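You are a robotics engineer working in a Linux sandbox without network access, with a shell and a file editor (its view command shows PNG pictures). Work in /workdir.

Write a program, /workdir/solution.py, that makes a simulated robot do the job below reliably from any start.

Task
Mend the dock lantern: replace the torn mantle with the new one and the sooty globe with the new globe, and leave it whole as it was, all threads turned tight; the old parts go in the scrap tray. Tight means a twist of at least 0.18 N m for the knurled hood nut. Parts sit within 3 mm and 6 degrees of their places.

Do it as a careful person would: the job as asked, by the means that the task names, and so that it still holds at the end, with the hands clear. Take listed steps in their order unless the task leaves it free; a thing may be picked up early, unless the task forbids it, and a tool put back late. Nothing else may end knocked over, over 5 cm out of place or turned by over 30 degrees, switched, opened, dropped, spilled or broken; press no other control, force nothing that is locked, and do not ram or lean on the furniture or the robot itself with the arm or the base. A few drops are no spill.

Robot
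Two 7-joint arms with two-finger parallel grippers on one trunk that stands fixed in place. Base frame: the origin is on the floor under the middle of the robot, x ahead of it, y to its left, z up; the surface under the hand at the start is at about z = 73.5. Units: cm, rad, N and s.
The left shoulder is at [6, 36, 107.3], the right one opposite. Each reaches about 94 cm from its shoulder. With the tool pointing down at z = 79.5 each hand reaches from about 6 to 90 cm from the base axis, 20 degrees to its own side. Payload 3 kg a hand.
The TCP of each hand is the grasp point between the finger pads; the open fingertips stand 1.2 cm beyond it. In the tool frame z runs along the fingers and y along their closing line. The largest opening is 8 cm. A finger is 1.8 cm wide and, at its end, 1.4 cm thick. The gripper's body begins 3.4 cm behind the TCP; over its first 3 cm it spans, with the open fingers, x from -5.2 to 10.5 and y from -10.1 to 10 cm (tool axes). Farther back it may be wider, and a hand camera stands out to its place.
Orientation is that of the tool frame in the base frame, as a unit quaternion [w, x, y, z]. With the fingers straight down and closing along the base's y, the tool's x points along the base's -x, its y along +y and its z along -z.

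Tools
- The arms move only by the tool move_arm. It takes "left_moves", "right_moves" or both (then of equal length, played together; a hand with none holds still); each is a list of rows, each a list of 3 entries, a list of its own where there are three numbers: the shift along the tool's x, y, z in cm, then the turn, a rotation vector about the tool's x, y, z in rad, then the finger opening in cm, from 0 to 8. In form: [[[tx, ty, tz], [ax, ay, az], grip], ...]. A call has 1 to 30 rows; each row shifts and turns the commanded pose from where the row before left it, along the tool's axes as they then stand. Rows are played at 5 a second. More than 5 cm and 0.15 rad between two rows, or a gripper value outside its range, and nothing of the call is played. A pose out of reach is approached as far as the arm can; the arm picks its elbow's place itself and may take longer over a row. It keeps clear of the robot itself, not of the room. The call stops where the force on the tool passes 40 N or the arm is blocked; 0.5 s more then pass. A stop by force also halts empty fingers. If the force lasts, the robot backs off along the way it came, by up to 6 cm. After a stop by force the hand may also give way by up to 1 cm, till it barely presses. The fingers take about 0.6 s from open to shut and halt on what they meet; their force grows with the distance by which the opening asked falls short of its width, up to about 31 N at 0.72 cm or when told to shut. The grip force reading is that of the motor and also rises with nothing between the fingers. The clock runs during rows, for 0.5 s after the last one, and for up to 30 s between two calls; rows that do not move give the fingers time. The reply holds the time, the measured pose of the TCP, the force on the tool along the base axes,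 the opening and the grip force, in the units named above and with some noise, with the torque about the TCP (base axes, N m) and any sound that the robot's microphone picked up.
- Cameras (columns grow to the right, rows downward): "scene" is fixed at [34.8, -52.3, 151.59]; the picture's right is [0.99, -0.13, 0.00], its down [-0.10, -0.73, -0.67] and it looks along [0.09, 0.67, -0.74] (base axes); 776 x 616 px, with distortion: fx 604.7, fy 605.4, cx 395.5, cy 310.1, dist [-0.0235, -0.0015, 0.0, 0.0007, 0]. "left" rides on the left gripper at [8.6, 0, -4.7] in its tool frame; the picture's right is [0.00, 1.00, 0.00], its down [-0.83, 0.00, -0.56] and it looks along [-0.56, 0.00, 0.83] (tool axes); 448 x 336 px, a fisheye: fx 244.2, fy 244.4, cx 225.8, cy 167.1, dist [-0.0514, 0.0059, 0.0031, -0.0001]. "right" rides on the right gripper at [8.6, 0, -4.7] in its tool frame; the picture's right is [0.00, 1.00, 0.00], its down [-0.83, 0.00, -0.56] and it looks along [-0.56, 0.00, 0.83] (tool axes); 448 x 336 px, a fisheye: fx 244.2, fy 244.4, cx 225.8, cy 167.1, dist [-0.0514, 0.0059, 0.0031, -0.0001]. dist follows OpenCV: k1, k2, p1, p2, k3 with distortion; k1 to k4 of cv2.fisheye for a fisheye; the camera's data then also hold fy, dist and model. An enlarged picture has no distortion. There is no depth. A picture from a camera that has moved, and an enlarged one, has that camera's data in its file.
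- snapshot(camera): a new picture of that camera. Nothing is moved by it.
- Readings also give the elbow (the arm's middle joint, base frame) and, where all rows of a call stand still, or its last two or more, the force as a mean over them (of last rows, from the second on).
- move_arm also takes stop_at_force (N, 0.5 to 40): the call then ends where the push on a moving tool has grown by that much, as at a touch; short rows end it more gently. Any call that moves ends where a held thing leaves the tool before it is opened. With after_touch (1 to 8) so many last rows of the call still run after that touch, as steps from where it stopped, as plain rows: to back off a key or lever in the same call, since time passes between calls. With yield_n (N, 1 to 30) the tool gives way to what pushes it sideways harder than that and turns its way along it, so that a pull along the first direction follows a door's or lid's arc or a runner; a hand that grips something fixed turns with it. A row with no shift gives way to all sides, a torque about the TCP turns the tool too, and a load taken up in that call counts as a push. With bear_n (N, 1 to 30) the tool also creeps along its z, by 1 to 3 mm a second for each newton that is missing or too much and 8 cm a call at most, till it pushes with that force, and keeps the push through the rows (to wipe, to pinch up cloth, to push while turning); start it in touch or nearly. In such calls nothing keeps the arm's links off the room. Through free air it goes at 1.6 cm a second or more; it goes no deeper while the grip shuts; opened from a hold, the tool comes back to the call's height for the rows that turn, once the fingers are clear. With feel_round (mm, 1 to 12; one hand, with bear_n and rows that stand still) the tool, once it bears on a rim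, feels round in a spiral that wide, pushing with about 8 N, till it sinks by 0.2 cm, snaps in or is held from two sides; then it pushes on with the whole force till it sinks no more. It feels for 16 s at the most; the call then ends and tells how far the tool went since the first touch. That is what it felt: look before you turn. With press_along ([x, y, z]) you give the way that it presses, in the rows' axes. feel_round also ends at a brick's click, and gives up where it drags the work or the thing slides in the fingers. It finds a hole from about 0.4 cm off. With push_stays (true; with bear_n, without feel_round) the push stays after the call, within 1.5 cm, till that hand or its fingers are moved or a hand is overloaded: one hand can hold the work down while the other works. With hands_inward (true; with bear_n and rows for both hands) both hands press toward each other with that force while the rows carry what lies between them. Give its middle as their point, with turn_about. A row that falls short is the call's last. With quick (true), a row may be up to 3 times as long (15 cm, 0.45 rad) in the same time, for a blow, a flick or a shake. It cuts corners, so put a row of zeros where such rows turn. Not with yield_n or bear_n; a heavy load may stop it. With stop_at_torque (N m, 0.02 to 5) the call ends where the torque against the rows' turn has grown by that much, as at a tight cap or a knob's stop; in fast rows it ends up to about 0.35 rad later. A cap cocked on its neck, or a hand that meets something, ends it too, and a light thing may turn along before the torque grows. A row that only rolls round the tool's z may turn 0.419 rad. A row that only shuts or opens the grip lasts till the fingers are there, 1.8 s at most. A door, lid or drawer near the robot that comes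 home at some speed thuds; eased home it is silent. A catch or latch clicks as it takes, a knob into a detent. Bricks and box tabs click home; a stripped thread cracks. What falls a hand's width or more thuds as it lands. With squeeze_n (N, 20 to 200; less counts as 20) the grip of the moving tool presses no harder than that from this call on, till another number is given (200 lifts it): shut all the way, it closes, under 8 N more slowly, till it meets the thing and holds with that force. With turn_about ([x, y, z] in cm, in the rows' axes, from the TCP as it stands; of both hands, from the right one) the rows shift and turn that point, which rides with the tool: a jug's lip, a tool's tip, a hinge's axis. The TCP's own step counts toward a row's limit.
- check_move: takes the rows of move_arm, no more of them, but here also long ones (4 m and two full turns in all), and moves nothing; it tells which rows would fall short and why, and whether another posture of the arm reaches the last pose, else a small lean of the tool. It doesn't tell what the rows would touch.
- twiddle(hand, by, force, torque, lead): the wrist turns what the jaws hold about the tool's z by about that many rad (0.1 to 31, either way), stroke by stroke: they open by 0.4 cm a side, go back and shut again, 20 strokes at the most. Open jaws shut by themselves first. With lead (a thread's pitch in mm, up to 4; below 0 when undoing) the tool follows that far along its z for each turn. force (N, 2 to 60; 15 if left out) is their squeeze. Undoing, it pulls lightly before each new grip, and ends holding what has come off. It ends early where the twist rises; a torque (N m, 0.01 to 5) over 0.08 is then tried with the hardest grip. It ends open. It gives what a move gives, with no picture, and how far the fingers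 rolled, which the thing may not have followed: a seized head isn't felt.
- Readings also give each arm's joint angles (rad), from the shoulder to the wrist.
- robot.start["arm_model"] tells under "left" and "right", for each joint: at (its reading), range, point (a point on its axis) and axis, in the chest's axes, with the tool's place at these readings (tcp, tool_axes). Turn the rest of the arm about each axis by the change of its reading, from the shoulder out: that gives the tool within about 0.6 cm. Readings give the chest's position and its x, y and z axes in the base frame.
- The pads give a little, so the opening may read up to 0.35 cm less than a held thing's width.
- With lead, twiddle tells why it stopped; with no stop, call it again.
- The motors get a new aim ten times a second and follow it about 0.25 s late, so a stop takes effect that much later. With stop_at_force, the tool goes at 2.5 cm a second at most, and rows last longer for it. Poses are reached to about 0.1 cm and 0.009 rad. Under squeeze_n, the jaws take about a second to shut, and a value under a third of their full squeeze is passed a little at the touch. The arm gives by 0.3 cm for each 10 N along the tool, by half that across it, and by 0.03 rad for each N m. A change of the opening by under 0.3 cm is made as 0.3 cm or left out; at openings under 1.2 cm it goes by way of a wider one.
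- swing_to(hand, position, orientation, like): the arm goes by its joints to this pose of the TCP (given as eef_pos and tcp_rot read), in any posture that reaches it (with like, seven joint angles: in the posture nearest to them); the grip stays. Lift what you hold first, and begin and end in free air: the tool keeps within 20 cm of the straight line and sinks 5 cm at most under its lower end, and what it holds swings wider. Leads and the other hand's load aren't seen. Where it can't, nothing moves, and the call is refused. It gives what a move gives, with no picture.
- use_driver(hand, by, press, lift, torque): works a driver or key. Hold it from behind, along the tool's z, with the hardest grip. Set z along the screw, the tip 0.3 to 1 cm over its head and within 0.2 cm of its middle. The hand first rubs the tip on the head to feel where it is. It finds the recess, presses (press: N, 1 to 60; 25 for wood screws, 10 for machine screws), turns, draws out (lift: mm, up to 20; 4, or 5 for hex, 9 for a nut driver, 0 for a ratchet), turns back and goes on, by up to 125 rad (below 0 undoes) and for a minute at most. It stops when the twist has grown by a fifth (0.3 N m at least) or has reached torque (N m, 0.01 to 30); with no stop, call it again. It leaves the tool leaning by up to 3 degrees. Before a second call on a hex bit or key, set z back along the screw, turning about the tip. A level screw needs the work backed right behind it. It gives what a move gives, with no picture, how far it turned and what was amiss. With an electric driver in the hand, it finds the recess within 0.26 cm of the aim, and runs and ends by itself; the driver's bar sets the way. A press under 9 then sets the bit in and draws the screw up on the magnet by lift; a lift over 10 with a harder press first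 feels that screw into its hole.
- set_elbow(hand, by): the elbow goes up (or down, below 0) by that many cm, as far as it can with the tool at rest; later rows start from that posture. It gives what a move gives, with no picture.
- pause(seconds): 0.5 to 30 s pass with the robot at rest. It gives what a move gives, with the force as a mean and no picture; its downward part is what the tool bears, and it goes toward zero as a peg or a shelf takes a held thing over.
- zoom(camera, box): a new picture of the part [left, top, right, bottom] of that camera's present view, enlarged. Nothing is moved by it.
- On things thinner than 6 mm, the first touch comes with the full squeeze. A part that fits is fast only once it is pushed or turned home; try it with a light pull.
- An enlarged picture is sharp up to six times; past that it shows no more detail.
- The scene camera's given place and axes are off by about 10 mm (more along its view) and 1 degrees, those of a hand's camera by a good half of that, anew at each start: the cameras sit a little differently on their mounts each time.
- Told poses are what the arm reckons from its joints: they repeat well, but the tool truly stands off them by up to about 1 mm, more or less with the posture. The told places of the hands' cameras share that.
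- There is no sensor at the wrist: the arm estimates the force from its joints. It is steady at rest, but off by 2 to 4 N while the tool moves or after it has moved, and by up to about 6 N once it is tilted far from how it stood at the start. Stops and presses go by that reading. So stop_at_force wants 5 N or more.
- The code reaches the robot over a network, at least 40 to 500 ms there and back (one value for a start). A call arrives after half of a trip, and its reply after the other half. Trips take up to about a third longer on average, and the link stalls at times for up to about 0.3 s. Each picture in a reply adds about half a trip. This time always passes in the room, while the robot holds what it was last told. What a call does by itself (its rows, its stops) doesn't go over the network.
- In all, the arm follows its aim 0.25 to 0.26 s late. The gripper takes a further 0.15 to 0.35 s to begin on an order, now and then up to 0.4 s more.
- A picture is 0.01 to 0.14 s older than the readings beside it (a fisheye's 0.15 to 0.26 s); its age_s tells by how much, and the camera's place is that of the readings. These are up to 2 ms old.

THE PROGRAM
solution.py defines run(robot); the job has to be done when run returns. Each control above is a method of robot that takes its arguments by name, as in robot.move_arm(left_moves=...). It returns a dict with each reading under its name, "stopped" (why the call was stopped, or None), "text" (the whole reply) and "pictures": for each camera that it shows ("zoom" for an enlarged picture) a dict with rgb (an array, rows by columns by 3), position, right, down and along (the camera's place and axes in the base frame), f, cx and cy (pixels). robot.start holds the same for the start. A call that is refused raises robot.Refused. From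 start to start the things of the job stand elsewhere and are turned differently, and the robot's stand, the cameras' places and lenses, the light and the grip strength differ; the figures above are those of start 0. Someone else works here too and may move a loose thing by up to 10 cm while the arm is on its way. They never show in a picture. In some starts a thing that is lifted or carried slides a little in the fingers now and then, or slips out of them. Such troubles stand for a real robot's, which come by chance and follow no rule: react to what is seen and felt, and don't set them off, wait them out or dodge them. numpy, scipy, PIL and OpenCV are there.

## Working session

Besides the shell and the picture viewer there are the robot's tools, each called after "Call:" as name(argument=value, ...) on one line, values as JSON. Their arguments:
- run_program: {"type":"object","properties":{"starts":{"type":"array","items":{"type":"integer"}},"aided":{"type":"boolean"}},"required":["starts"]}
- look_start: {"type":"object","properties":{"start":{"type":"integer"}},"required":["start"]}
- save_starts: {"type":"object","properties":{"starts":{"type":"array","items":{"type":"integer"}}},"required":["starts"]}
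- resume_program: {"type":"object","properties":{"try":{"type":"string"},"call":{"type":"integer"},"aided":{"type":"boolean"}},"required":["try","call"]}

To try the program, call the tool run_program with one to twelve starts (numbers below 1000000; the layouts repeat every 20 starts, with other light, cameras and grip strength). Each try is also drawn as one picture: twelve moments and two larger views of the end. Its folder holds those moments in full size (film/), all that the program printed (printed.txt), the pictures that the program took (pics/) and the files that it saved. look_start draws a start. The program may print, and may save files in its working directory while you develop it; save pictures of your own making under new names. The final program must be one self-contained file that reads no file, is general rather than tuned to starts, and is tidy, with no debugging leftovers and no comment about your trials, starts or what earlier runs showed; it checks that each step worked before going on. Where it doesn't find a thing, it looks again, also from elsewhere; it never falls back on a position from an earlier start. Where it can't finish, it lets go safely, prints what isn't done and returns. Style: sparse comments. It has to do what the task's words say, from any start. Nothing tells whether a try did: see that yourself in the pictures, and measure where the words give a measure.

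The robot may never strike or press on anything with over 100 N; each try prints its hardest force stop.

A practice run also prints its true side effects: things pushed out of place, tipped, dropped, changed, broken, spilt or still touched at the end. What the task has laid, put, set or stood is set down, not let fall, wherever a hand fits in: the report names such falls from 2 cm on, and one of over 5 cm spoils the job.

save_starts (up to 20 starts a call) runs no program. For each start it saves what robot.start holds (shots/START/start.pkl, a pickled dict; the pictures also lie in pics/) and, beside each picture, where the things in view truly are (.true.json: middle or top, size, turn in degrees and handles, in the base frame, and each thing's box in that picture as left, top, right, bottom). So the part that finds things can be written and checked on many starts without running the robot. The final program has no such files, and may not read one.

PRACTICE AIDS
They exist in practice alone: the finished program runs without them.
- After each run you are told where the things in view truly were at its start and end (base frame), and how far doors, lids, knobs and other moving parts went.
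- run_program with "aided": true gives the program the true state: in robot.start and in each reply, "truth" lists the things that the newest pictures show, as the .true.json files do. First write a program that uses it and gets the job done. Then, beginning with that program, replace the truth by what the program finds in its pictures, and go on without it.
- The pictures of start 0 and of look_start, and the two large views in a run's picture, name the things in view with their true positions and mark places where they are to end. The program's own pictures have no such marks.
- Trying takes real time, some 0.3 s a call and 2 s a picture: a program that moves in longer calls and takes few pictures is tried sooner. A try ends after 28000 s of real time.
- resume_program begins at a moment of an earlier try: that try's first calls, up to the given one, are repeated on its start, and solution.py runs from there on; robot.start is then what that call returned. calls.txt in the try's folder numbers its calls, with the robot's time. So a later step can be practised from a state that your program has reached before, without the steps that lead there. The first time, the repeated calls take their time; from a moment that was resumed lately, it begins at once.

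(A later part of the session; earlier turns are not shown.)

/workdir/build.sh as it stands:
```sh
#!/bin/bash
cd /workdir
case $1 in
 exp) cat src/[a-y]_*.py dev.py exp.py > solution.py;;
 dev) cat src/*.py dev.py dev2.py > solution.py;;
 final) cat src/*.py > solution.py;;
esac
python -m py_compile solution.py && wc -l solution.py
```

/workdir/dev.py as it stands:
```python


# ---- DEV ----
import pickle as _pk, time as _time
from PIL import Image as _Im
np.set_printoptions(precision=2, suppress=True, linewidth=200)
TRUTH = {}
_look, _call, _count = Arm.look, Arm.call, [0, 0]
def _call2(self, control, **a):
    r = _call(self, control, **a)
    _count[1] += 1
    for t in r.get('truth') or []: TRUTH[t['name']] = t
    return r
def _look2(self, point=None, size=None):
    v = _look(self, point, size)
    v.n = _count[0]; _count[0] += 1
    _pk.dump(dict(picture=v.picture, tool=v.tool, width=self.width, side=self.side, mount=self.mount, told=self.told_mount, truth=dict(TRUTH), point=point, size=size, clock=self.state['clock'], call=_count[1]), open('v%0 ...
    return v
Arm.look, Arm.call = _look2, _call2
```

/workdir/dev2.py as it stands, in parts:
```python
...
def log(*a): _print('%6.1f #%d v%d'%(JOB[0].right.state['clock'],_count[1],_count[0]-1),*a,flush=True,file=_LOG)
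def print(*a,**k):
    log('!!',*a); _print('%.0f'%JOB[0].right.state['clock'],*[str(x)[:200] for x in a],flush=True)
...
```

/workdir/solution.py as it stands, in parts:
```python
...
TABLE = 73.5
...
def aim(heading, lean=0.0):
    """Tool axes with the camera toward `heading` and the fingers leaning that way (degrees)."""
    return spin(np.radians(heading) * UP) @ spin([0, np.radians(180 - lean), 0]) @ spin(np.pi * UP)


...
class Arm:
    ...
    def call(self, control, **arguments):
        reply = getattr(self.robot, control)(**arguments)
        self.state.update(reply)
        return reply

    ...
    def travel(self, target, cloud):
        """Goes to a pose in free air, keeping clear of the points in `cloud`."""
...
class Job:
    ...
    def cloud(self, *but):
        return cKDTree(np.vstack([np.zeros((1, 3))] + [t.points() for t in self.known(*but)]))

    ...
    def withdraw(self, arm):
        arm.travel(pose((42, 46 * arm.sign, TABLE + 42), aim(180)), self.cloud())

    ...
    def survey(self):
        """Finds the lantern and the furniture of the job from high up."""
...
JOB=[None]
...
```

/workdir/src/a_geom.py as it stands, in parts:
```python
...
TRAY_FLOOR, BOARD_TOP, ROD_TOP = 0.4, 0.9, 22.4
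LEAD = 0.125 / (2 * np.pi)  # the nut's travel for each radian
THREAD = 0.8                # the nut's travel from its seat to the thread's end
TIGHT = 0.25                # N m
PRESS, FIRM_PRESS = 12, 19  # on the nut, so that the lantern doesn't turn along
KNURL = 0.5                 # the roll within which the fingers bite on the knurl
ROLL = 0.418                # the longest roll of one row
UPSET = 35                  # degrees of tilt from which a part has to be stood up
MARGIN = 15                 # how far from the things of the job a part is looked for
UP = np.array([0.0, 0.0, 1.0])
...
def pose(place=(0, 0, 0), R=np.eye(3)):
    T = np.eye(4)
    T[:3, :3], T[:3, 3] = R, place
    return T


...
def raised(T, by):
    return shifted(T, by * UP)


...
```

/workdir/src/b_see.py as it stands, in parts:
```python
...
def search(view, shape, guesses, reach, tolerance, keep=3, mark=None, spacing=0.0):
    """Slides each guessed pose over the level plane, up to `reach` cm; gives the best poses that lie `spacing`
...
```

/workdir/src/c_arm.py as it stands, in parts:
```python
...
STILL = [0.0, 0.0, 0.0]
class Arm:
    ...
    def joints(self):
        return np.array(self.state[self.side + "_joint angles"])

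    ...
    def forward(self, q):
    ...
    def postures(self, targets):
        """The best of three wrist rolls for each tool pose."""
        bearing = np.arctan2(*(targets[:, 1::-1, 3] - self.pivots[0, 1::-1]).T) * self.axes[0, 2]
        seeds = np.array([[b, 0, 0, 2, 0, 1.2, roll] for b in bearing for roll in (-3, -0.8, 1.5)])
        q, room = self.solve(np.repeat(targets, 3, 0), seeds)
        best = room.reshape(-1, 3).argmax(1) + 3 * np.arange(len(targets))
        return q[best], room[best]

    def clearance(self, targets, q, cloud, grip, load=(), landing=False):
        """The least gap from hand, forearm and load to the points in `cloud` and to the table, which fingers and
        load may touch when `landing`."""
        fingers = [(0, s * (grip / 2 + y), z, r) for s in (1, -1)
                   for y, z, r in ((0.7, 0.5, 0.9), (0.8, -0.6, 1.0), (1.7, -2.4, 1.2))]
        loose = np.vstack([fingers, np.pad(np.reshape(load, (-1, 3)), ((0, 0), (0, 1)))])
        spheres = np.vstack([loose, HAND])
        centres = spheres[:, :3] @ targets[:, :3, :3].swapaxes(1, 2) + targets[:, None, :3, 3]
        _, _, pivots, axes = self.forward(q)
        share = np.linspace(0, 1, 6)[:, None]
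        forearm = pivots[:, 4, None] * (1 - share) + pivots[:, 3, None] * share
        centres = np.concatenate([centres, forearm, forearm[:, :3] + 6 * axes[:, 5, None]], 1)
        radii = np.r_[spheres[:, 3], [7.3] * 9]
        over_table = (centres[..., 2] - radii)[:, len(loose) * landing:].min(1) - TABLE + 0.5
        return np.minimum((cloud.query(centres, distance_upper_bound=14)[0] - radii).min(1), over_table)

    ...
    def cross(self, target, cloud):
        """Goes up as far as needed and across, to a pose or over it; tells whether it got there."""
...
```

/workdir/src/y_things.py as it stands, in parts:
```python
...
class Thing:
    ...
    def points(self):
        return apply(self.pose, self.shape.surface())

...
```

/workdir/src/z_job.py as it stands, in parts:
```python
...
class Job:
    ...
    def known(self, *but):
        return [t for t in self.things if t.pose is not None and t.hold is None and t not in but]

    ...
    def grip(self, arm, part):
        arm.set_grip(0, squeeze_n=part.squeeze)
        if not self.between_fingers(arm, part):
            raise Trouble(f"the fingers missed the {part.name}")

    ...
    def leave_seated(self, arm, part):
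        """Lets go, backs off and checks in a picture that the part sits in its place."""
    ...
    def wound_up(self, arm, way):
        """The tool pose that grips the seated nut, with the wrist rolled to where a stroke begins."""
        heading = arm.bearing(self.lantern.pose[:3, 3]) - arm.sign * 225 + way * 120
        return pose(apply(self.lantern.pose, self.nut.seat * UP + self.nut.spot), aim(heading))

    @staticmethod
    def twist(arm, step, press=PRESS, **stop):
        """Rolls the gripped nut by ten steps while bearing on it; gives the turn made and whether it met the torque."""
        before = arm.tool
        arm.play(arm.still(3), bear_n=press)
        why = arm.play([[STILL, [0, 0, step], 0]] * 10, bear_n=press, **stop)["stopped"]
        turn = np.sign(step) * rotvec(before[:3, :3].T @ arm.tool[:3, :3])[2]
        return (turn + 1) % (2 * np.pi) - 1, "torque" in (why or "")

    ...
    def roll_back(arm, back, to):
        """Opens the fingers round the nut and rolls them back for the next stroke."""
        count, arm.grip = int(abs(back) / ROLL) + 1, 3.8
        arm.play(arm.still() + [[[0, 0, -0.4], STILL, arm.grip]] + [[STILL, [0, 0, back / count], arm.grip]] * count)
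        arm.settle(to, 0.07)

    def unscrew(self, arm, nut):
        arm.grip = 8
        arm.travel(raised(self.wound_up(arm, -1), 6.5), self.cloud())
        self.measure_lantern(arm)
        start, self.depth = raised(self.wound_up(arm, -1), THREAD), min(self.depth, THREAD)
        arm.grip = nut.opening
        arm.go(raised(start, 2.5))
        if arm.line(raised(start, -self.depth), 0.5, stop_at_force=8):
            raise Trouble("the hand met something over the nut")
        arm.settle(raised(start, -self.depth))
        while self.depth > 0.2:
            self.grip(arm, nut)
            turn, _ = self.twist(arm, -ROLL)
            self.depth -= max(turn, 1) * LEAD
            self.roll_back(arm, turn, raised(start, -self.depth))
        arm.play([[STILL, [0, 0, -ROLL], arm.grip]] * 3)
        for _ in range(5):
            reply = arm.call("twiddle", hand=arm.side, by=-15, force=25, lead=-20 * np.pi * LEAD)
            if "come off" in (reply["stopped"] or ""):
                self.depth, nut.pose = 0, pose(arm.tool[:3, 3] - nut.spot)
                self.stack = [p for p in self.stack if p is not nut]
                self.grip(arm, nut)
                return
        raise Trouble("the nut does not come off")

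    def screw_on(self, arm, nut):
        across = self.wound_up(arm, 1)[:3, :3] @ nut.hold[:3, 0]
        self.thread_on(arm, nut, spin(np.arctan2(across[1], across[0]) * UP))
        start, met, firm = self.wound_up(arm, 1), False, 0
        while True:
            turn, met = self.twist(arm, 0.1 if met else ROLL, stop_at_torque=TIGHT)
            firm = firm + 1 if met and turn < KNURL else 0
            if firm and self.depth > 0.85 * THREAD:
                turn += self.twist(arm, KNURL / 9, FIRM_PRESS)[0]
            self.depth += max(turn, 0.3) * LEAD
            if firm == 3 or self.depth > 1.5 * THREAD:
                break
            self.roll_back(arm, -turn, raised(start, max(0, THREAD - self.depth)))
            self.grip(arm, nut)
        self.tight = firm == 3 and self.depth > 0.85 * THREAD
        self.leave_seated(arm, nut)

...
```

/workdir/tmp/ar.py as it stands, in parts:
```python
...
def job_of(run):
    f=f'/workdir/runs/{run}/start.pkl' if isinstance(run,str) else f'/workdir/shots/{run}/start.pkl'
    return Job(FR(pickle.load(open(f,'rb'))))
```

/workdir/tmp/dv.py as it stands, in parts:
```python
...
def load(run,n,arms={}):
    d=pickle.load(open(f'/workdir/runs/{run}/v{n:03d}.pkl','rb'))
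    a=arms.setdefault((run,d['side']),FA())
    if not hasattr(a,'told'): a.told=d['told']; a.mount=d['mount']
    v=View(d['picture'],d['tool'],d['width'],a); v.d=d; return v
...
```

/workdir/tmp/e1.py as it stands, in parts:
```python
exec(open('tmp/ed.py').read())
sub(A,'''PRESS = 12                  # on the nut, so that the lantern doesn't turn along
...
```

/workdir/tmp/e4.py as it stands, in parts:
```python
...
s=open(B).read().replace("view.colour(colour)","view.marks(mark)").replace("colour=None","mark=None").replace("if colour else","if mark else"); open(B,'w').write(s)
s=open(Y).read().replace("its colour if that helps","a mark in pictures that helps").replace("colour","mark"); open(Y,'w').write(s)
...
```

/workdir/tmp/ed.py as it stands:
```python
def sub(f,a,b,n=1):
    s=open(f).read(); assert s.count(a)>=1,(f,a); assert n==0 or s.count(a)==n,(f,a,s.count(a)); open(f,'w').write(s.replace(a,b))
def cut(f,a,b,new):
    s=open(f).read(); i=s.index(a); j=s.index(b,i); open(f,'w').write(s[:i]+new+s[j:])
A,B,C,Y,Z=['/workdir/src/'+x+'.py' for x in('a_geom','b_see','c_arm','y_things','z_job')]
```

```bash
cd /workdir && cat > tmp/yw.py <<'EOF'
import sys,re,glob
for d in sorted(glob.glob('runs/%s_start*'%sys.argv[1])):
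    print('==',d); L=N=None; out=[]; tw=''
    for l in open(d+'/log.txt'):
        if 'ROUND' in l: print(' '.join(out)); out=[]
        m=re.search(r'twist (\S+) (\S+) (True|False)',l)
        if m: tw='(%s%s)'%(m.group(2),'*' if m.group(3)=='True' else '')
        m=re.search(r'YAW (\w+) +lantern \[(.*?)\] (\S+) (\S+) nut (\S+)',l)
        if m:
            a,n=float(m.group(3)),float(m.group(5))
            if L is not None:
                dl,dn=(a-L+180)%360-180,(n-N+180)%360-180
                out.append('%s%s[%s%s]'%(m.group(1),tw,'L%+d '%dl if dl else '','n%+d'%dn if dn else ''))
            L,N,tw=a,n,''
    print(' '.join(out))
EOF
python tmp/yw.py 036
```

```text
== runs/036_start11169

grip[] undo(4.18)[n-121] grip[] twist(4.17)[n+121] back[] grip[] twist(0.10*)[L+3 n-2] firm(0.54)[L-1 n-13] back[n+1] grip[] twist(0.02*)[L+1 n-2] firm(0.54)[n-1] back[n+1] grip[] twist(0.02*)[L+2 n-1] firm(0.55)[L-2 ] open[]
before[] grip[] undo(4.18)[L+1 n-122] grip[] twist(1.18*)[n-67] back[] grip[] twist(1.00)[n-57] back[] grip[] twist(1.95*)[L+3 n-108] back[] grip[] twist(0.03*)[] firm(0.54)[L-1 n-5] back[n+1] grip[] twist(0.02*)[n-2] firm(0.53)[n-1] back[n+1] grip[] twist(0.01*)[] firm(0.54)[n-1] open[]
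before[] grip[] undo(4.18)[n-122] grip[n+1] twist(4.04*)[L+5 n+124] back[] grip[] twist(0.02*)[] firm(0.54)[n-2] back[n+2] grip[] twist(0.02*)[n-1] firm(0.53)[] back[n+1] grip[] twist(0.01*)[L+1 n-1] firm(0.53)[n-1] open[]
before[] grip[] undo(4.18)[n-128] grip[] twist(3.86*)[n+139] back[] grip[] twist(0.18*)[] firm(0.54)[L-1 n-12] back[] grip[] twist(0.00*)[] firm(0.54)[n-1] back[n+1] grip[] twist(0.00*)[n-1] firm(0.54)[] open[]
== runs/036_start6164

grip[] undo(4.18)[n-120] grip[] twist(1.79*)[n-102] back[] grip[] twist(0.99)[n-57] back[] grip[] twist(1.55*)[n-81] back[] grip[] twist(0.09*)[n-1] firm(0.54)[n-16] back[n+3] grip[] twist(0.01*)[] firm(0.52)[L-1 n-10] back[n+1] grip[] twist(0.01*)[] firm(0.55)[n-9] open[]
before[] grip[] undo(4.17)[L+87 n+97] grip[] twist(0.27*)[n-15] firm(0.56)[n-30] back[n+1] grip[] twist(0.93*)[n-34] back[] grip[] twist(0.01*)[] firm(0.52)[n-10] back[n+1] grip[] twist(0.02*)[] firm(0.53)[n-2] back[n+1] grip[] twist(0.04*)[L+1 ] firm(0.54)[n-4] open[]
before[] grip[] undo(4.18)[L+67 n+146] grip[] twist(1.31*)[n-75] back[] grip[] twist(0.87*)[n-50] back[] grip[] twist(0.11*)[L+1 ] firm(0.55)[n-11] back[n+1] grip[] twist(0.03*)[L+5 ] firm(0.54)[L-2 n-10] back[n+1] grip[] twist(0.01*)[] firm(0.53)[L-2 n-6] open[]
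before[] grip[] undo(4.17)[L+108 n+101] grip[] twist(1.29*)[L+1 n-73] back[n-1] grip[] twist(0.05*)[n+1] firm(0.54)[n-13] back[] grip[] twist(0.00*)[n-1] firm(0.54)[n-4] back[n+1] grip[] twist(0.02*)[] firm(0.54)[] open[]
```

```bash
cd /workdir && python - <<'EOF'
exec(open('tmp/ed.py').read())
sub(A,"""KNURL = 0.5                 # the roll within which the fingers bite on the knurl
ROLL = 0.418                # the longest roll of one row
""","""ROLL, CREEP = 0.418, 0.055  # the roll of one row: on a free nut and on a tight one
""")
sub(Z,'''    def twist(arm, step, press=PRESS, **stop):
        """Rolls the gripped nut by ten steps while bearing on it; gives the turn made and whether it met the torque."""''',
'''    def twist(arm, step, count, press=PRESS, **stop):
        """Rolls the gripped nut while bearing on it; gives the turn made and whether it met the torque."""''')
sub(Z,"[[STILL, [0, 0, step], 0]] * 10, bear_n","[[STILL, [0, 0, step], 0]] * count, bear_n")
sub(Z,"            turn, _ = self.twist(arm, -ROLL)\n","            turn, _ = self.twist(arm, -ROLL, 10) if self.depth < THREAD else self.twist(arm, -CREEP, 14, FIRM_PRESS)\n")
cut(Z,"        start, met, firm = self.wound_up(arm, 1), False, 0\n","        self.leave_seated(arm, nut)","""        self.tighten(arm, nut)
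""")
sub(Z,"    def screw_on(self, arm, nut):\n",'''    def tighten(self, arm, nut):
        """Runs the nut down, slowly towards the end, till three grips in a row meet the torque."""
        start, firm = self.wound_up(arm, 1), 0
        while True:
            stroke = (CREEP, 14) if firm else (0.1, 30) if self.depth > 0.75 * THREAD else (ROLL, 10)
            turn, met = self.twist(arm, *stroke, stop_at_torque=TIGHT)
            firm = firm + 1 if met else 0
            self.depth += max(turn, 0.3) * LEAD
            if firm and self.depth > 0.85 * THREAD:
                turn += self.twist(arm, CREEP, 10, FIRM_PRESS)[0]
            if firm == 3 or self.depth > 1.5 * THREAD:
                break
            self.roll_back(arm, -turn, raised(start, max(0, THREAD - self.depth)))
            self.grip(arm, nut)
        self.tight = firm == 3 and self.depth > 0.85 * THREAD

    def screw_on(self, arm, nut):
''')
EOF
sed -n '/def wound_up/,/# the whole/p' src/z_job.py; grep -n "MOVE new mantle" -A12 runs/035_start12170/log.txt | cut -c1-230; ls runs/035_start12170/film; grep -rn "blocked" runs/0[23][0-9]_*/log.txt | cut -c1-260
for d in runs/029* runs/032* runs/034* runs/035*; do awk '/twist 0\./{if($5=="0.42"||$5=="0.10")s+=$6; if($5=="0.06"&&!p){printf "%.1f ",s;p=1}}' $d/log.txt; done; echo
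```

```text
    def wound_up(self, arm, way):
        """The tool pose that grips the seated nut, with the wrist rolled to where a stroke begins."""
        heading = arm.bearing(self.lantern.pose[:3, 3]) - arm.sign * 225 + way * 120
        return pose(apply(self.lantern.pose, self.nut.seat * UP + self.nut.spot), aim(heading))

    @staticmethod
    def twist(arm, step, count, press=PRESS, **stop):
        """Rolls the gripped nut while bearing on it; gives the turn made and whether it met the torque."""
        before = arm.tool
        arm.play(arm.still(3), bear_n=press)
        why = arm.play([[STILL, [0, 0, step], 0]] * count, bear_n=press, **stop)["stopped"]
        turn = np.sign(step) * rotvec(before[:3, :3].T @ arm.tool[:3, :3])[2]
        return (turn + 1) % (2 * np.pi) - 1, "torque" in (why or "")

    @staticmethod
    def roll_back(arm, back, to):
        """Opens the fingers round the nut and rolls them back for the next stroke."""
        count, arm.grip = int(abs(back) / ROLL) + 1, 3.8
        arm.play(arm.still() + [[[0, 0, -0.4], STILL, arm.grip]] + [[STILL, [0, 0, back / count], arm.grip]] * count)
        arm.settle(to, 0.07)

    def unscrew(self, arm, nut):
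        arm.grip = 8
        arm.travel(raised(self.wound_up(arm, -1), 6.5), self.cloud())
        self.measure_lantern(arm)
        start, self.depth = raised(self.wound_up(arm, -1), THREAD), min(self.depth, THREAD)
        arm.grip = nut.opening
        arm.go(raised(start, 2.5))
        if arm.line(raised(start, -self.depth), 0.5, stop_at_force=8):
            raise Trouble("the hand met something over the nut")
        arm.settle(raised(start, -self.depth))
        while self.depth > 0.2:
            self.grip(arm, nut)
            turn, _ = self.twist(arm, -ROLL, 10) if self.depth < THREAD else self.twist(arm, -CREEP, 14, FIRM_PRESS)
            self.depth -= max(turn, 1) * LEAD
            self.roll_back(arm, turn, raised(start, -self.depth))
        arm.play([[STILL, [0, 0, -ROLL], arm.grip]] * 3)
        for _ in range(5):
            reply = arm.call("twiddle", hand=arm.side, by=-15, force=25, lead=-20 * np.pi * LEAD)
            if "come off" in (reply["stopped"] or ""):
                self.depth, nut.pose = 0, pose(arm.tool[:3, 3] - nut.spot)
                self.stack = [p for p in self.stack if p is not nut]
                self.grip(arm, nut)
                return
        raise Trouble("the nut does not come off")

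    def tighten(self, arm, nut):
        """Runs the nut down, slowly towards the end, till three grips in a row meet the torque."""
        start, firm = self.wound_up(arm, 1), 0
        while True:
            stroke = (CREEP, 14) if firm else (0.1, 30) if self.depth > 0.75 * THREAD else (ROLL, 10)
            turn, met = self.twist(arm, *stroke, stop_at_torque=TIGHT)
            firm = firm + 1 if met else 0
            self.depth += max(turn, 0.3) * LEAD
            if firm and self.depth > 0.85 * THREAD:
                turn += self.twist(arm, CREEP, 10, FIRM_PRESS)[0]
            if firm == 3 or self.depth > 1.5 * THREAD:
                break
            self.roll_back(arm, -turn, raised(start, max(0, THREAD - self.depth)))
            self.grip(arm, nut)
        self.tight = firm == 3 and self.depth > 0.85 * THREAD

    def screw_on(self, arm, nut):
        across = self.wound_up(arm, 1)[:3, :3] @ nut.hold[:3, 0]
        self.thread_on(arm, nut, spin(np.arctan2(across[1], across[0]) * UP))
        self.tighten(arm, nut)
        self.leave_seated(arm, nut)

    # the whole
63: 414.1 #207 v41 MOVE new mantle fit_on
64- 418.9 #209 v42   inspect new mantle [52.01 14.22 77.22] tilt 0.0 q0.82
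65- 423.2 #212 v43   inspect new mantle [52.03 14.23 77.22] tilt 0.0 q0.84
66- 426.4 #214 v43     touch [52.16 14.04 81.35] [-1.8, -1.9, -0.9] : the arm was blocked (forearm on somethin
67- 426.4 #214 v43 !! Trying again, as the fingers met something at the new mantle.
68- 441.5 #219 v44   inspect new mantle [52.   14.24 77.22] tilt 0.0 q0.81
69- 445.8 #222 v45   inspect new mantle [52.   14.2  77.23] tilt 0.0 q0.83
70- 454.4 #228 v45  closed new mantle 2.02 16.8 hd 100 lean 47 [ 0.56  0.67  0.08  1.87 -0.6   1.33 -0.39]
71- 457.5 #230 v46   hold new mantle w 2.02 d [-0.01  0.02  0.06] [-0.06 -0.24 -0.  ] q0.80  0.3
72- 462.9 #233 v47   hold new mantle w 2.02 d [ 0. -0.  0.] [-0.03 -0.05 -0.  ] q0.82  0.3
73- 462.9 #234 v48   lantern moved [ 0.01 -0.02  0.  ] [0.75 0.75 0.83] q0.83
74- 482.8 #244 v48     touch [39.6  -2.78 89.07] [-2.8, -1.7, 0.2] ): the force on the tool changed by as muc
75- 484.1 #245 v48  let go new mantle [39.63 -2.5  86.07] tilt 0.1 hd 90 lean 47 [ 0.81  0.57  0.23  1.77 -0.49  1.59 -0.32]
00_0s.png
01_31s.png
02_71s.png
03_96s.png
04_127s.png
05_182s.png
06_263s.png
07_366s.png
08_463s.png
09_571s.png
10_782s.png
11_832s.png
runs/026_start10/log.txt:84: 507.1 #283 v49     touch [52.06 14.   81.85] [-0.7, 0.6, 0.5] : the arm was blocked; the commanded pose 
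runs/026_start10/log.txt:166: 966.9 #548 v95     touch [ 45.82 -16.52  79.14] [0.6, 0.2, 1.1] ): the arm was blocked (forearm on somethi
runs/026_start10/log.txt:169: 986.3 #555 v96     touch [ 45.73 -16.49  78.95] [-0.1, -0.2, 1.5] ): the arm was blocked (forearm on somethi
runs/026_start10/log.txt:172:1007.4 #562 v97     touch [ 45.81 -16.66  79.13] [1.8, -0.7, -0.6] ): the arm was blocked; the commanded pose
runs/026_start10/log.txt:175:1031.6 #570 v98     touch [ 45.77 -17.05  79.47] [0.7, 0.4, 0.3] ): the arm was blocked (forearm on somethi
runs/026_start10/log.txt:178:1050.7 #577 v99     touch [ 45.82 -16.34  78.91] [1.7, -0.2, -0.7] ): the arm was blocked (forearm on somethi
runs/026_start10/log.txt:181:1071.2 #584 v100     touch [ 45.8  -16.46  78.94] [2.3, 0.2, -0.1] ): the arm was blocked (forearm on somethi
runs/026_start10/log.txt:184:1092.5 #592 v101     touch [ 46.06 -16.39  79.3 ] [2.9, -1.8, 2.2] ): the arm was blocked (forearm on somethi
runs/026_start10/log.txt:187:1118.5 #600 v102     touch [ 45.46 -17.    79.14] [1.9, 1.6, -0.5] ): the arm was blocked (forearm on somethi
runs/029_start137/log.txt:65: 461.4 #225 v42     touch [58.69 19.91 85.14] [-0.8, 1.4, 2.2] : the arm was blocked; the commanded pose 
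runs/035_start12170/log.txt:66: 426.4 #214 v43     touch [52.16 14.04 81.35] [-1.8, -1.9, -0.9] : the arm was blocked (forearm on somethin
38.1 38.2 38.3 38.4 38.3 38.1 37.9 38.0 37.9 37.8 38.2 38.4 38.6 38.0 37.7 38.0 38.0 37.9 38.0 38.1 38.2 38.0 37.9 38.0 38.0 38.0 
```

```bash
cd /workdir && cat tmp/ar.py; sed -n 60,72p runs/029_start137/log.txt | cut -c1-200; grep -n "^21[0-6] " runs/035_start12170/calls.txt; head -4 runs/035_start12170/log.txt
```

```text
exec(open('/workdir/tmp/dv.py').read())
exec(compile(open('/workdir/src/z_job.py').read(),'z','exec'))
class FR:
    class Refused(Exception): pass
    def __init__(s,st): s.start=st
def job_of(run):
    f=f'/workdir/runs/{run}/start.pkl' if isinstance(run,str) else f'/workdir/shots/{run}/start.pkl'
    return Job(FR(pickle.load(open(f,'rb'))))
 441.6 #215 v39  let go torn mantle [ 50.45 -23.69  76.82] tilt 0.0 hd -60 lean 52 [ 0.42  0.44  0.11  2.37 -1.35  0.99 -0.4 ]
 445.3 #218 v40   inspect torn mantle [ 50.35 -23.7   76.73] tilt 0.0 q0.94
 448.2 #220 v41   tray [ 53.16 -27.29  73.5 ] tilt 0.0 q0.96
 453.1 #221 v41 MOVE new mantle fit_on
 457.9 #223 v42   inspect new mantle [58.64 20.07 77.23] tilt 0.0 q0.85
 461.4 #225 v42     touch [58.69 19.91 85.14] [-0.8, 1.4, 2.2] : the arm was blocked; the commanded pose 
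 461.4 #225 v42 !! Trying again, as the hand met something over the new mantle.
 476.2 #230 v43   inspect new mantle [58.61 20.08 77.22] tilt 0.0 q0.80
 481.2 #233 v44   inspect new mantle [58.64 20.08 77.23] tilt 0.0 q0.81
 494.3 #243 v44  closed new mantle 2.11 18.3 hd 140 lean 52 [ 0.37  0.95  0.03  1.35 -0.26  1.73 -0.22]
 497.4 #245 v45   hold new mantle w 2.11 d [0.02 0.01 0.04] [-0.45 -0.19 -0.  ] q0.83  0.5
 501.0 #247 v46   hold new mantle w 2.11 d [ 0.   -0.01 -0.  ] [-0.21 -0.02 -0.  ] q0.84  0.4
 501.0 #248 v47   lantern moved [-0.02  0.01 -0.  ] [0.71 0.71 0.81] q0.81
210:210 420.9 s move_arm
211:211 423.2 s move_arm
212:212 423.4 s zoom
213:213 424.7 s move_arm
214:214 426.4 s move_arm
215:215 427.3 s move_arm
216:216 433.9 s move_arm
   4.3 #4 v1 lantern [39.79 -2.42 84.7 ] tilt 0.0
   4.3 #4 v1 scrap tray [ 54.47 -39.63  73.5 ] tilt 0.0
   4.3 #4 v1 spares board [54.37 17.92 73.5 ] tilt 0.0
   4.3 #4 v1 leaflet [81.95 -5.03 73.5 ] tilt 0.0
```

View /workdir/runs/035_start12170/film/08_463s.png

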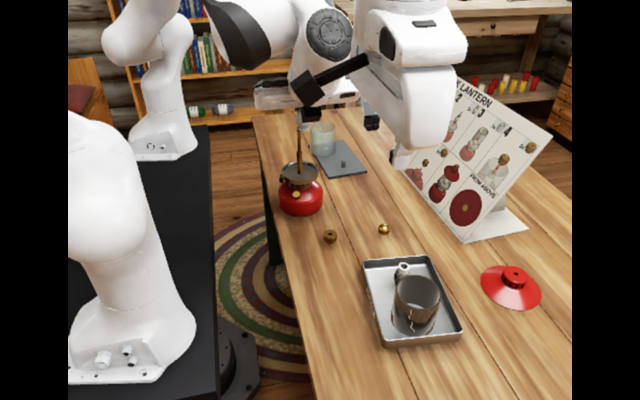

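```bash
cd /workdir && cat > tmp/f1.py <<'EOF'
exec(open('/workdir/tmp/ar.py').read())
import glob
np.set_printoptions(precision=2,suppress=True,linewidth=170)
for run,v,st,z in (('035_start12170',43,207,81.35),('029_start137',42,221,85.14)):
    J=job_of(run); S=pickle.load(open(f'runs/{run}/state{st:03d}.pkl','rb'))
    for t in J.things: t.pose=S['poses'][t.name][0]
    J.stack=[p for p in J.parts if p.name in S['stack']]
    d=pickle.load(open(f'runs/{run}/v{v:03d}.pkl','rb')); T=d['tool'].copy(); T[2,3]=z
    a=J.left; q,room=a.postures(T[None]); _,_,piv,ax=a.forward(q)
    print(run,'tool',T[:3,3],'z axis',T[:3,2],'q',q[0],room); print(' elbow',piv[0,3],'wrist',piv[0,4],piv[0,6])
    for t in J.known(J.new_mantle):
        c=cKDTree(t.points()); share=np.linspace(0,1,12)[:,None]
        fa=piv[0,4]*(1-share)+piv[0,3]*share
        print('  ',t.name,t.middle,'gap %.1f'%a.clearance(T[None],q,c,4,landing=True)[0],'forearm axis %.1f'%c.query(fa)[0].min(),'j7 %.1f'%c.query(piv[0,6])[0])
EOF
OMP_NUM_THREADS=1 python tmp/f1.py
```

```text
035_start12170 tool [52.   13.96 81.35] z axis [-0.01  0.73 -0.69] q [ 0.61  0.6   0.04  1.96 -0.68  1.25 -0.47] [1.08]
 elbow [ 26.02  21.6  128.75] wrist [ 48.11   4.27 101.28] [52.06  6.69 88.22]
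   lantern [39.54 -2.47 84.75] gap 3.9 forearm axis 11.9 j7 11.5
   scrap tray [ 54.01 -39.52  76.5 ] gap 7.7 forearm axis 41.3 j7 37.6
   spares board [54.37 17.92 74.4 ] gap 3.9 forearm axis 26.9 j7 13.2
   leaflet [79.8  -5.16 86.75] gap 7.7 forearm axis 34.2 j7 24.2
   torn mantle [ 54.21 -34.9   76.73] gap 7.7 forearm axis 44.3 j7 41.5
   sooty globe [ 53.12 -43.39  77.87] gap 7.7 forearm axis 47.9 j7 46.4
   burner head [ 43.52 -17.97  74.58] gap 7.7 forearm axis 33.2 j7 27.6
   hood [ 76.73 -40.53  75.64] gap 7.7 forearm axis 54.5 j7 49.3
   hood nut [ 56.95 -17.94  74.63] gap 7.7 forearm axis 34.5 j7 27.1
   new globe [51.55 22.6  78.31] gap 3.6 forearm axis 23.9 j7 13.2
029_start137 tool [58.64 19.81 85.14] z axis [-0.    0.79 -0.61] q [ 0.53  0.61  0.    1.85 -0.78  1.35 -0.58] [1.11]
 elbow [ 27.54  23.39 128.36] wrist [ 53.81   7.91 103.61] [58.66 11.9  91.26]
   lantern [44.7   3.72 84.74] gap 5.1 forearm axis 12.4 j7 13.4
   scrap tray [ 53.16 -27.29  76.5 ] gap 10.8 forearm axis 35.4 j7 30.9
   spares board [60.77 21.95 74.4 ] gap 8.2 forearm axis 29.3 j7 15.6
   leaflet [84.47  6.86 86.75] gap 10.8 forearm axis 35.0 j7 24.6
   torn mantle [ 50.35 -23.7   76.73] gap 10.8 forearm axis 39.0 j7 37.3
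   sooty globe [ 55.27 -30.71  77.89] gap 10.8 forearm axis 40.8 j7 39.8
   burner head [59.09 -1.33 74.59] gap 10.8 forearm axis 29.4 j7 19.5
   hood [ 78.86 -28.2   75.58] gap 10.8 forearm axis 48.2 j7 42.6
   hood nut [ 65.05 -13.32  74.6 ] gap 10.8 forearm axis 36.4 j7 29.5
   new globe [58.31 32.89 78.08] gap 9.0 forearm axis 30.4 j7 19.7
```

```bash
cd /workdir && cat >> tmp/f1.py <<'EOF'
    top=J.lantern.pose[:3,3]+ROD_TOP*UP; w=top-piv[0,4]
    print('  axis5',ax[0,4],'axis6',ax[0,5],'rod top from wrist: along6 %.1f along5 %.1f rest %.1f'%(w@ax[0,5],w@ax[0,4],w@np.cross(ax[0,4],ax[0,5])), 'piv5',piv[0,5])
# draw the model of the forearm in the start's scene picture
from PIL import Image
J=job_of(0); st=J.robot.start; P=st['pictures']['scene']; im=np.ascontiguousarray(P['rgb']).copy()
Rc=np.c_[P['right'],P['down'],P['along']]
def pr(p):
    l=(p-np.array(P['position']))@Rc; return (int(P['cx']+P['f']*l[0]/l[2]),int(P['cy']+P['f']*l[1]/l[2])),P['f']/l[2]
for a in (J.left,J.right):
    _,_,piv,ax=a.forward(a.joints[None]); print(a.side,'axis6',ax[0,5],piv[0,4])
    for s,c in ((0,(0,255,0)),(6,(255,0,0)),(-6,(0,0,255))):
        p,k=pr(piv[0,4]+s*ax[0,5]); cv2.circle(im,p,int(7.3*k),c,1); cv2.circle(im,p,3,c,-1)
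Image.fromarray(im).save('tmp/m.png')
EOF
OMP_NUM_THREADS=1 python tmp/f1.py | grep -i "axis6"
```

```text
  axis5 [-0.43  0.35  0.83] axis6 [0.89 0.32 0.33] rod top from wrist: along6 -11.5 along5 -3.1 rest -2.3 piv5 [ 48.11   4.27 101.28]
  axis5 [-0.54  0.32  0.78] axis6 [0.83 0.34 0.44] rod top from wrist: along6 -12.4 along5 -2.4 rest 0.9 piv5 [ 53.81   7.91 103.61]
left axis6 [0.06 1.   0.  ] [ 40.65  32.88 129.91]
right axis6 [-0.55  0.84 -0.  ] [ 48.92  -8.45 138.68]
```

View /workdir/tmp/m.png

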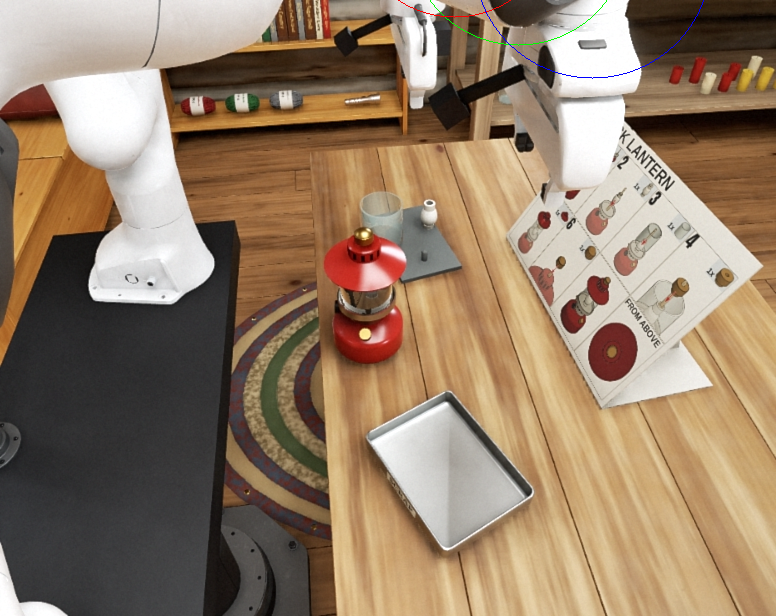

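```bash
cd /workdir && cat > tmp/x8.py <<'EOF'

def run(robot):
    s=Job(robot); JOB[0]=s; out=[]
    s.survey()
    for arm,other in ((s.left,s.right),(s.right,s.left)):
        s.withdraw(other)
        if other is s.right: other.travel(pose((20,-70,TABLE+35),aim(180)),s.cloud())
        for place,R in (((58,12,TABLE+22),aim(180)),((58,14,TABLE+24),aim(90,47)),((58,4,TABLE+24),aim(-90,47))):
            if arm is s.right: place=(place[0],place[1]-22,place[2]-8)
            arm.travel(pose(place,R),s.cloud())
            out.append((arm.side,arm.joints,arm.call('snapshot',camera='scene')['pictures']['scene']))
    _pk.dump(out,open('wr.pkl','wb'))
EOF
./build.sh dev && cat tmp/x8.py >> solution.py
```

```text
1569 solution.py
```

Call:
run_program(starts=[12170], aided=true)

```text
start 12170: the program ran to its end; ended at 58 s after 23 calls; force stops 0; side effects: none; picture: runs/037_start12170/film.png
truly, at the start (base frame, cm): dock lantern middle [39.5, -2.4, 84.7], turned -113.0 degrees; new mantle middle [52.0, 14.2, 77.2], turned 81.0 degrees; new globe middle [51.5, 22.6, 78.4], turned -171.0 degrees; lantern hood middle [39.5, -2.5, 92.5], turned -113.0 degrees; knurled hood nut middle [39.5, -2.5, 95.7], turned -113.0 degrees; sooty globe middle [39.5, -2.5, 87.2], turned -113.0 degrees; dock scrap top [53.9, -39.2, 73.9], turned -97.0 degrees; lantern spares board middle [54.7, 17.4, 74.9], turned -86.0 degrees; scrap tray middle [53.9, -39.2, 75.0], turned -97.0 degrees; lantern leaflet middle [81.6, -4.9, 86.8], turned -87.0 degrees
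truly, at the end (base frame, cm): dock lantern middle [39.5, -2.4, 84.7], turned -113.0 degrees; new mantle middle [52.0, 14.2, 77.2], turned 81.0 degrees; new globe middle [51.5, 22.6, 78.4], turned -171.0 degrees; lantern hood middle [39.5, -2.5, 92.5], turned -113.0 degrees; knurled hood nut middle [39.5, -2.5, 95.7], turned -113.0 degrees; sooty globe middle [39.5, -2.5, 87.2], turned -113.0 degrees; dock scrap top [53.9, -39.2, 73.9], turned -97.0 degrees; scrap tray middle [53.9, -39.2, 75.0], turned -97.0 degrees; lantern leaflet middle [81.6, -4.9, 86.8], turned -87.0 degrees; lantern spares board middle [54.7, 17.4, 74.9], turned -86.0 degrees
```

```bash
cd /workdir && cat > tmp/f2.py <<'EOF'
exec(open('/workdir/tmp/ar.py').read())
from PIL import Image
J=job_of('037_start12170'); ims=[]
for side,q,P in pickle.load(open('runs/037_start12170/wr.pkl','rb')):
    a=getattr(J,side); im=np.ascontiguousarray(P['rgb']).copy(); Rc=np.c_[P['right'],P['down'],P['along']]
    def pr(p):
        l=(p-np.array(P['position']))@Rc; return (int(P['cx']+P['f']*l[0]/l[2]),int(P['cy']+P['f']*l[1]/l[2])),P['f']/l[2]
    _,_,piv,ax=a.forward(q[None]); print(side,q,ax[0,5].round(2))
    for s,c in ((0,(0,255,0)),(6,(255,0,0)),(-6,(0,0,255))):
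        p,k=pr(piv[0,4]+s*ax[0,5]); cv2.circle(im,p,int(7.3*k),c,2); cv2.circle(im,p,4,c,-1)
    ims.append(cv2.resize(im[:500,80:700],(434,350),interpolation=cv2.INTER_AREA))
Image.fromarray(np.vstack([np.hstack(ims[:3]),np.hstack(ims[3:])])).save('tmp/m.png')
EOF
OMP_NUM_THREADS=1 python tmp/f2.py
```

```text
left [ 0.36  0.22  0.08  2.11 -0.03  0.83  0.46] [0.44 0.9  0.  ]
left [ 0.48  0.43  0.15  1.77 -0.69  1.53 -0.69] [0.77 0.43 0.47]
left [0.24 0.24 0.19 2.13 1.15 0.76 1.12] [-0.44  0.61 -0.66]
right [-0.26  0.5   0.74  2.09 -0.5   0.73  0.81] [-0.72  0.69  0.  ]
right [-0.23  0.43  0.62  2.17  1.07  0.61  0.97] [0.56 0.57 0.61]
right [ 0.27  0.52  0.31  1.87 -0.82  1.42 -0.58] [-0.84  0.38 -0.4 ]
```

View /workdir/tmp/m.png

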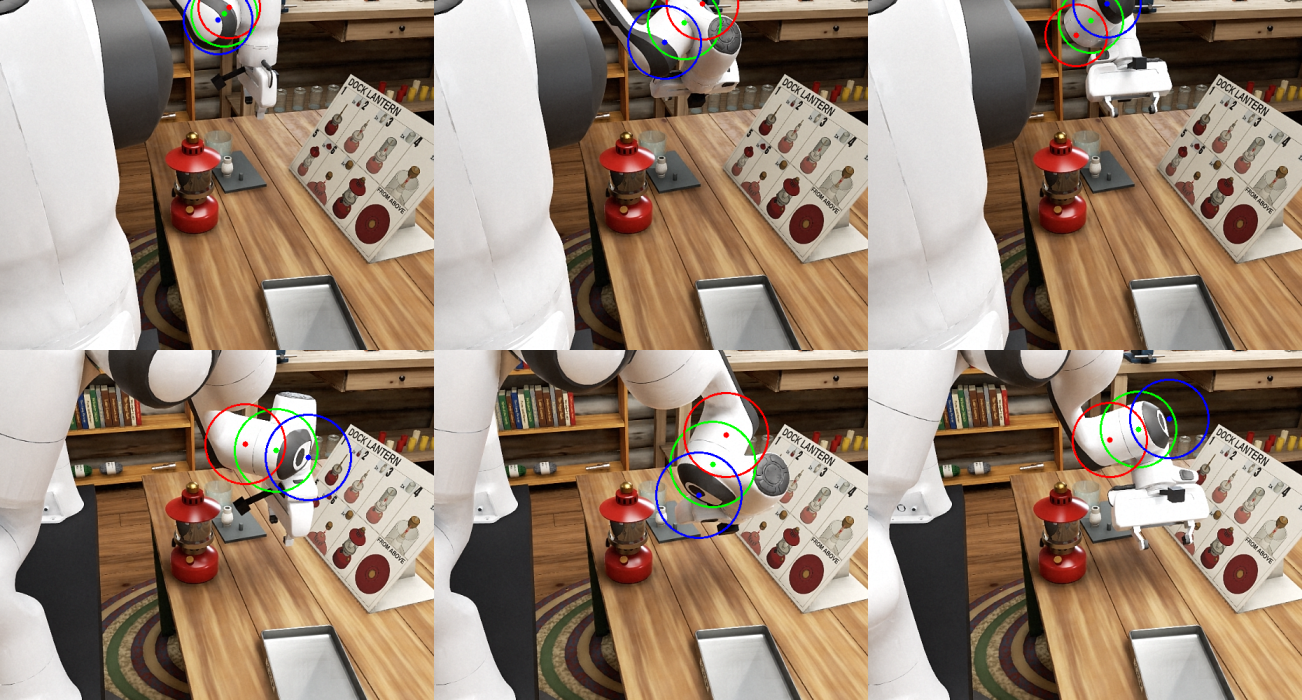

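```bash
cd /workdir && python - <<'EOF'
exec(open('tmp/ed.py').read())
sub(C,"""        centres = np.concatenate([centres, forearm, forearm[:, :3] + 6 * axes[:, 5, None]], 1)
""","""        bulge = forearm[:, :3] - 6 * self.sign * axes[:, 5, None]
        centres = np.concatenate([centres, forearm, bulge], 1)
""")
EOF
grep -n "twist\|def " tmp/sim.py | head -40; export OMP_NUM_THREADS=1 OPENBLAS_NUM_THREADS=1; (timeout 550 python tmp/sim.py 0 2 > tmp/s0.txt 2>&1 & timeout 550 python tmp/sim.py 1 2 > tmp/s1.txt 2>&1; wait); cut -c1-200 tmp/s0.txt | tail -30; cut -c1-200 tmp/s1.txt | tail -30
```

```text
4:def setq(a,q):
7:def ik(a,T,q):
16:def call(a,c,**k):
36:def line(a,T,step=3.5,**o):
45:def mt(s,arm,part): s.go_and_watch(arm,s.tray.middle,40)
47:def insp(s,arm,part,g):
54:def lg(s,arm,part): _lg(s,arm,part); part.fresh=1
56:def lor(s,arm,part,l): s.stack.append(part); s.set_lantern(s.lantern.pose)
58:def so(s,arm,nut):
60:    s.thread_on(arm,nut,spin(np.arctan2(across[1],across[0])*UP)); s.twist(arm,ROLL); s.roll_back(arm,-4.18,s.wound_up(arm,1)); s.tight=True; s.leave_seated(arm,nut)
63:def mv(s,arm,part,*a): s.now=part; return _mv(s,arm,part,*a)
65:def print(*a): LOG.append('!! '+str(a[0])[:70])
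67:def world(n,rng):
80:def drop(j,part,near,rng,reach):
88:def one(a):
90:    def prep():
105:            def g(arm,part,*r): drop(j,part,part.pose[:3,3],rng,16); j.now=part; j.go_and_watch(arm,part.middle,20,leans=(15,50)); j.move(arm,part,*r)
multiprocessing.pool.RemoteTraceback: 
"""
Traceback (most recent call last):
  File "/workdir/tmp/sim.py", line 107, in one
    j.work(steps)
    ~~~~~~^^^^^^^
  File "z", line 630, in work
  File "/workdir/tmp/sim.py", line 63, in mv
    def mv(s,arm,part,*a): s.now=part; return _mv(s,arm,part,*a)
                                              ~~~^^^^^^^^^^^^^^^
  File "z", line 572, in move
  File "/workdir/tmp/sim.py", line 60, in so
    s.thread_on(arm,nut,spin(np.arctan2(across[1],across[0])*UP)); s.twist(arm,ROLL); s.roll_back(arm,-4.18,s.wound_up(arm,1)); s.tight=True; s.leave_seated(arm,nut)
                                                                   ~~~~~~~^^^^^^^^^^
TypeError: Job.twist() missing 1 required positional argument: 'count'
"""

The above exception was the direct cause of the following exception:

Traceback (most recent call last):
  File "/workdir/tmp/sim.py", line 116, in <module>
    for x in p.imap(one,L): sys.stdout.write(x[:900]+'\n'); sys.stdout.flush()
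             ~~~~~~^^^^^^^
TypeError: Job.twist() missing 1 required positional argument: 'count'
multiprocessing.pool.RemoteTraceback: 
"""
Traceback (most recent call last):
  File "/workdir/tmp/sim.py", line 107, in one
    j.work(steps)
    ~~~~~~^^^^^^^
  File "z", line 630, in work
  File "/workdir/tmp/sim.py", line 63, in mv
    def mv(s,arm,part,*a): s.now=part; return _mv(s,arm,part,*a)
                                              ~~~^^^^^^^^^^^^^^^
  File "z", line 572, in move
  File "/workdir/tmp/sim.py", line 60, in so
    s.thread_on(arm,nut,spin(np.arctan2(across[1],across[0])*UP)); s.twist(arm,ROLL); s.roll_back(arm,-4.18,s.wound_up(arm,1)); s.tight=True; s.leave_seated(arm,nut)
                                                                   ~~~~~~~^^^^^^^^^^
TypeError: Job.twist() missing 1 required positional argument: 'count'
"""

The above exception was the direct cause of the following exception:

Traceback (most recent call last):
  File "/workdir/tmp/sim.py", line 116, in <module>
    for x in p.imap(one,L): sys.stdout.write(x[:900]+'\n'); sys.stdout.flush()
             ~~~~~~^^^^^^^
TypeError: Job.twist() missing 1 required positional argument: 'count'
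```

```bash
cd /workdir && sed -i 's/s.twist(arm,ROLL)/s.twist(arm,ROLL,10)/' tmp/sim.py && sed -n 86,118p tmp/sim.py | cut -c1-220; export OMP_NUM_THREADS=1 OPENBLAS_NUM_THREADS=1; timeout 560 python tmp/sim.py 0 1 2>&1 | cut -c1-220 | tail -24
```

```text
    j.stack=[p for p in j.stack if p is not part]
    LOG.append('DROP %s %d at %s'%(part.name,sl,pl[:2]))
def one(a):
    n,seed=a; rng=np.random.default_rng(seed*100+n); j=world(n,rng); LOG.clear(); t0=time.time()
    def prep():
        j.withdraw(j.right)
        for arm in(j.left,j.right):
            foot=j.lantern.pose[:3,3]; bearing=arm.bearing(foot)
            for turn,lean,height in ((225,0,37),(330,0,30),(115,0,30),(90,48,38),(90,48,29)):
                arm.travel(pose(foot+height*UP,aim(bearing-arm.sign*turn,lean)),j.cloud())
            if arm is j.left:
                for p in(j.new_globe,j.new_mantle):
                    j.go_and_watch(arm,j.board.middle,40); j.go_and_watch(arm,p.middle,17+2*p.shape.radius,leans=(15,50))
                j.withdraw(arm)
    steps=j.steps(); steps[0]=('prep',prep)
    if seed:
        for i in rng.choice([4,5,7,8,10,12,12,10],2):
            nm,f,arm,part,*r=steps[i]
            if f.__name__!='mv': continue
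            def g(arm,part,*r): drop(j,part,part.pose[:3,3],rng,16); j.now=part; j.go_and_watch(arm,part.middle,20,leans=(15,50)); j.move(arm,part,*r)
            steps[i]=(nm,g,arm,part,*r)
    j.work(steps)
    out=[]
    for l in LOG:
        if not out or out[-1][:40]!=l[:40]: out.append(l)
    return '%d/%d %.0fs: '%(n,seed,time.time()-t0)+' | '.join(out).replace('!! The lantern is mended.','OK').replace('Trying again, as ','')
if __name__=='__main__':
    from multiprocessing import Pool
    L=[tuple(map(int,x.split('/'))) for x in sys.argv[1:]] if '/' in sys.argv[1] else [(n,int(s)) for s in sys.argv[1:] for n in range(20)]
    with Pool(2) as p:
        for x in p.imap(one,L): sys.stdout.write(x[:900]+'\n'); sys.stdout.flush()
16/0 8s: OK
17/0 10s: OK
18/0 10s: OK
19/0 9s: OK
0/1 11s: DROP sooty globe 90 at [50.13  8.64] | DROP new mantle 0 at [60.96 41.3 ] | OK
1/1 18s: DROP torn mantle 0 at [ 53.79 -10.78] | DROP hood nut 90 at [ 85.71 -15.54] | set hood nut at 90 | set hood nut at 8 | OK
2/1 15s: DROP torn mantle 99 at [37.55 15.56] | set torn mantle at 103 | DROP hood nut 180 at [69.78 -8.16] | set hood nut at 180 | GAP -2.2 hood nut at [ 68.54 -13.83  75.06] | set hood nut at 104 | set hood nut at 20 |
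3/1 10s: DROP torn mantle 0 at [63.09  0.85] | DROP hood nut 0 at [ 63.88 -15.61] | OK
4/1 8s: DROP torn mantle 99 at [58.32  8.07] | !! there is no room to take the torn mantle. | !! Stopped, as the torn mantle could not be moved. Not done: scrapping th
5/1 14s: DROP sooty globe 90 at [31.22 19.8 ] | DROP hood nut 90 at [43.14 -5.35] | set hood nut at 90 | set hood nut at 20 | OK
6/1 12s: DROP sooty globe 0 at [41.75 -6.08] | DROP torn mantle 0 at [39.99 10.23] | OK
7/1 11s: DROP burner head 58 at [ 46.46 -13.65] | set burner head at 58 | set burner head at 16 | DROP hood nut 0 at [ 59.04 -15.51] | OK
8/1 15s: DROP sooty globe 90 at [67.67 15.42] | DROP torn mantle 0 at [67.91 12.85] | SHORT 21.5 burner head q [-2.46 -0.48  2.86  2.44  1.12 -0.51  2.08] | SHORT 34.0 burner head q [-2.86 -0.39  2.86  0.76  2.86 -0.58 -
9/1 10s: DROP new globe 0 at [41.75 45.32] | DROP hood nut 0 at [ 49.11 -17.72] | OK
10/1 16s: DROP torn mantle 0 at [ 36.9  -13.94] | DROP hood nut 90 at [ 61.83 -26.46] | set hood nut at 90 | set hood nut at 20 | OK
11/1 11s: DROP burner head 90 at [50.16 -6.16] | set burner head at 90 | set burner head at 23 | DROP hood nut 0 at [63.87 -8.38] | OK
12/1 11s: DROP hood nut 0 at [ 81.56 -17.96] | OK
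13/1 14s: DROP torn mantle 0 at [ 35.27 -15.66] | SHORT 19.6 torn mantle q [-1.77 -0.88  1.56  1.51 -2.77 -0.58  1.26] | SHORT 0.4 torn mantle q [-1.77 -0.94  1.49  1.53 -2.61 -0.58  1.14] | SHORT 36.7 torn mantle q [-2.
14/1 7s: DROP sooty globe 90 at [30.39  8.82] | !! there is no room to take the sooty globe. | !! Stopped, as the sooty globe could not be moved. Not done: scrapping th
15/1 10s: DROP new mantle 0 at [46.81 24.03] | DROP burner head 0 at [56.03 -1.32] | OK
16/1 13s: DROP torn mantle 0 at [55.52 -3.53] | DROP burner head 90 at [56.71 -3.32] | set burner head at 90 | set burner head at 81 | set burner head at 67 | set burner head at 16 | OK
17/1 13s: DROP torn mantle 0 at [38.68 10.73] | DROP burner head 58 at [55.56  1.53] | set burner head at 58 | OK
18/1 13s: DROP new mantle 0 at [58.2  52.61] | DROP new globe 90 at [80.66 50.28] | OK
19/1 9s: DROP hood nut 0 at [ 78.68 -28.67] | OK
```

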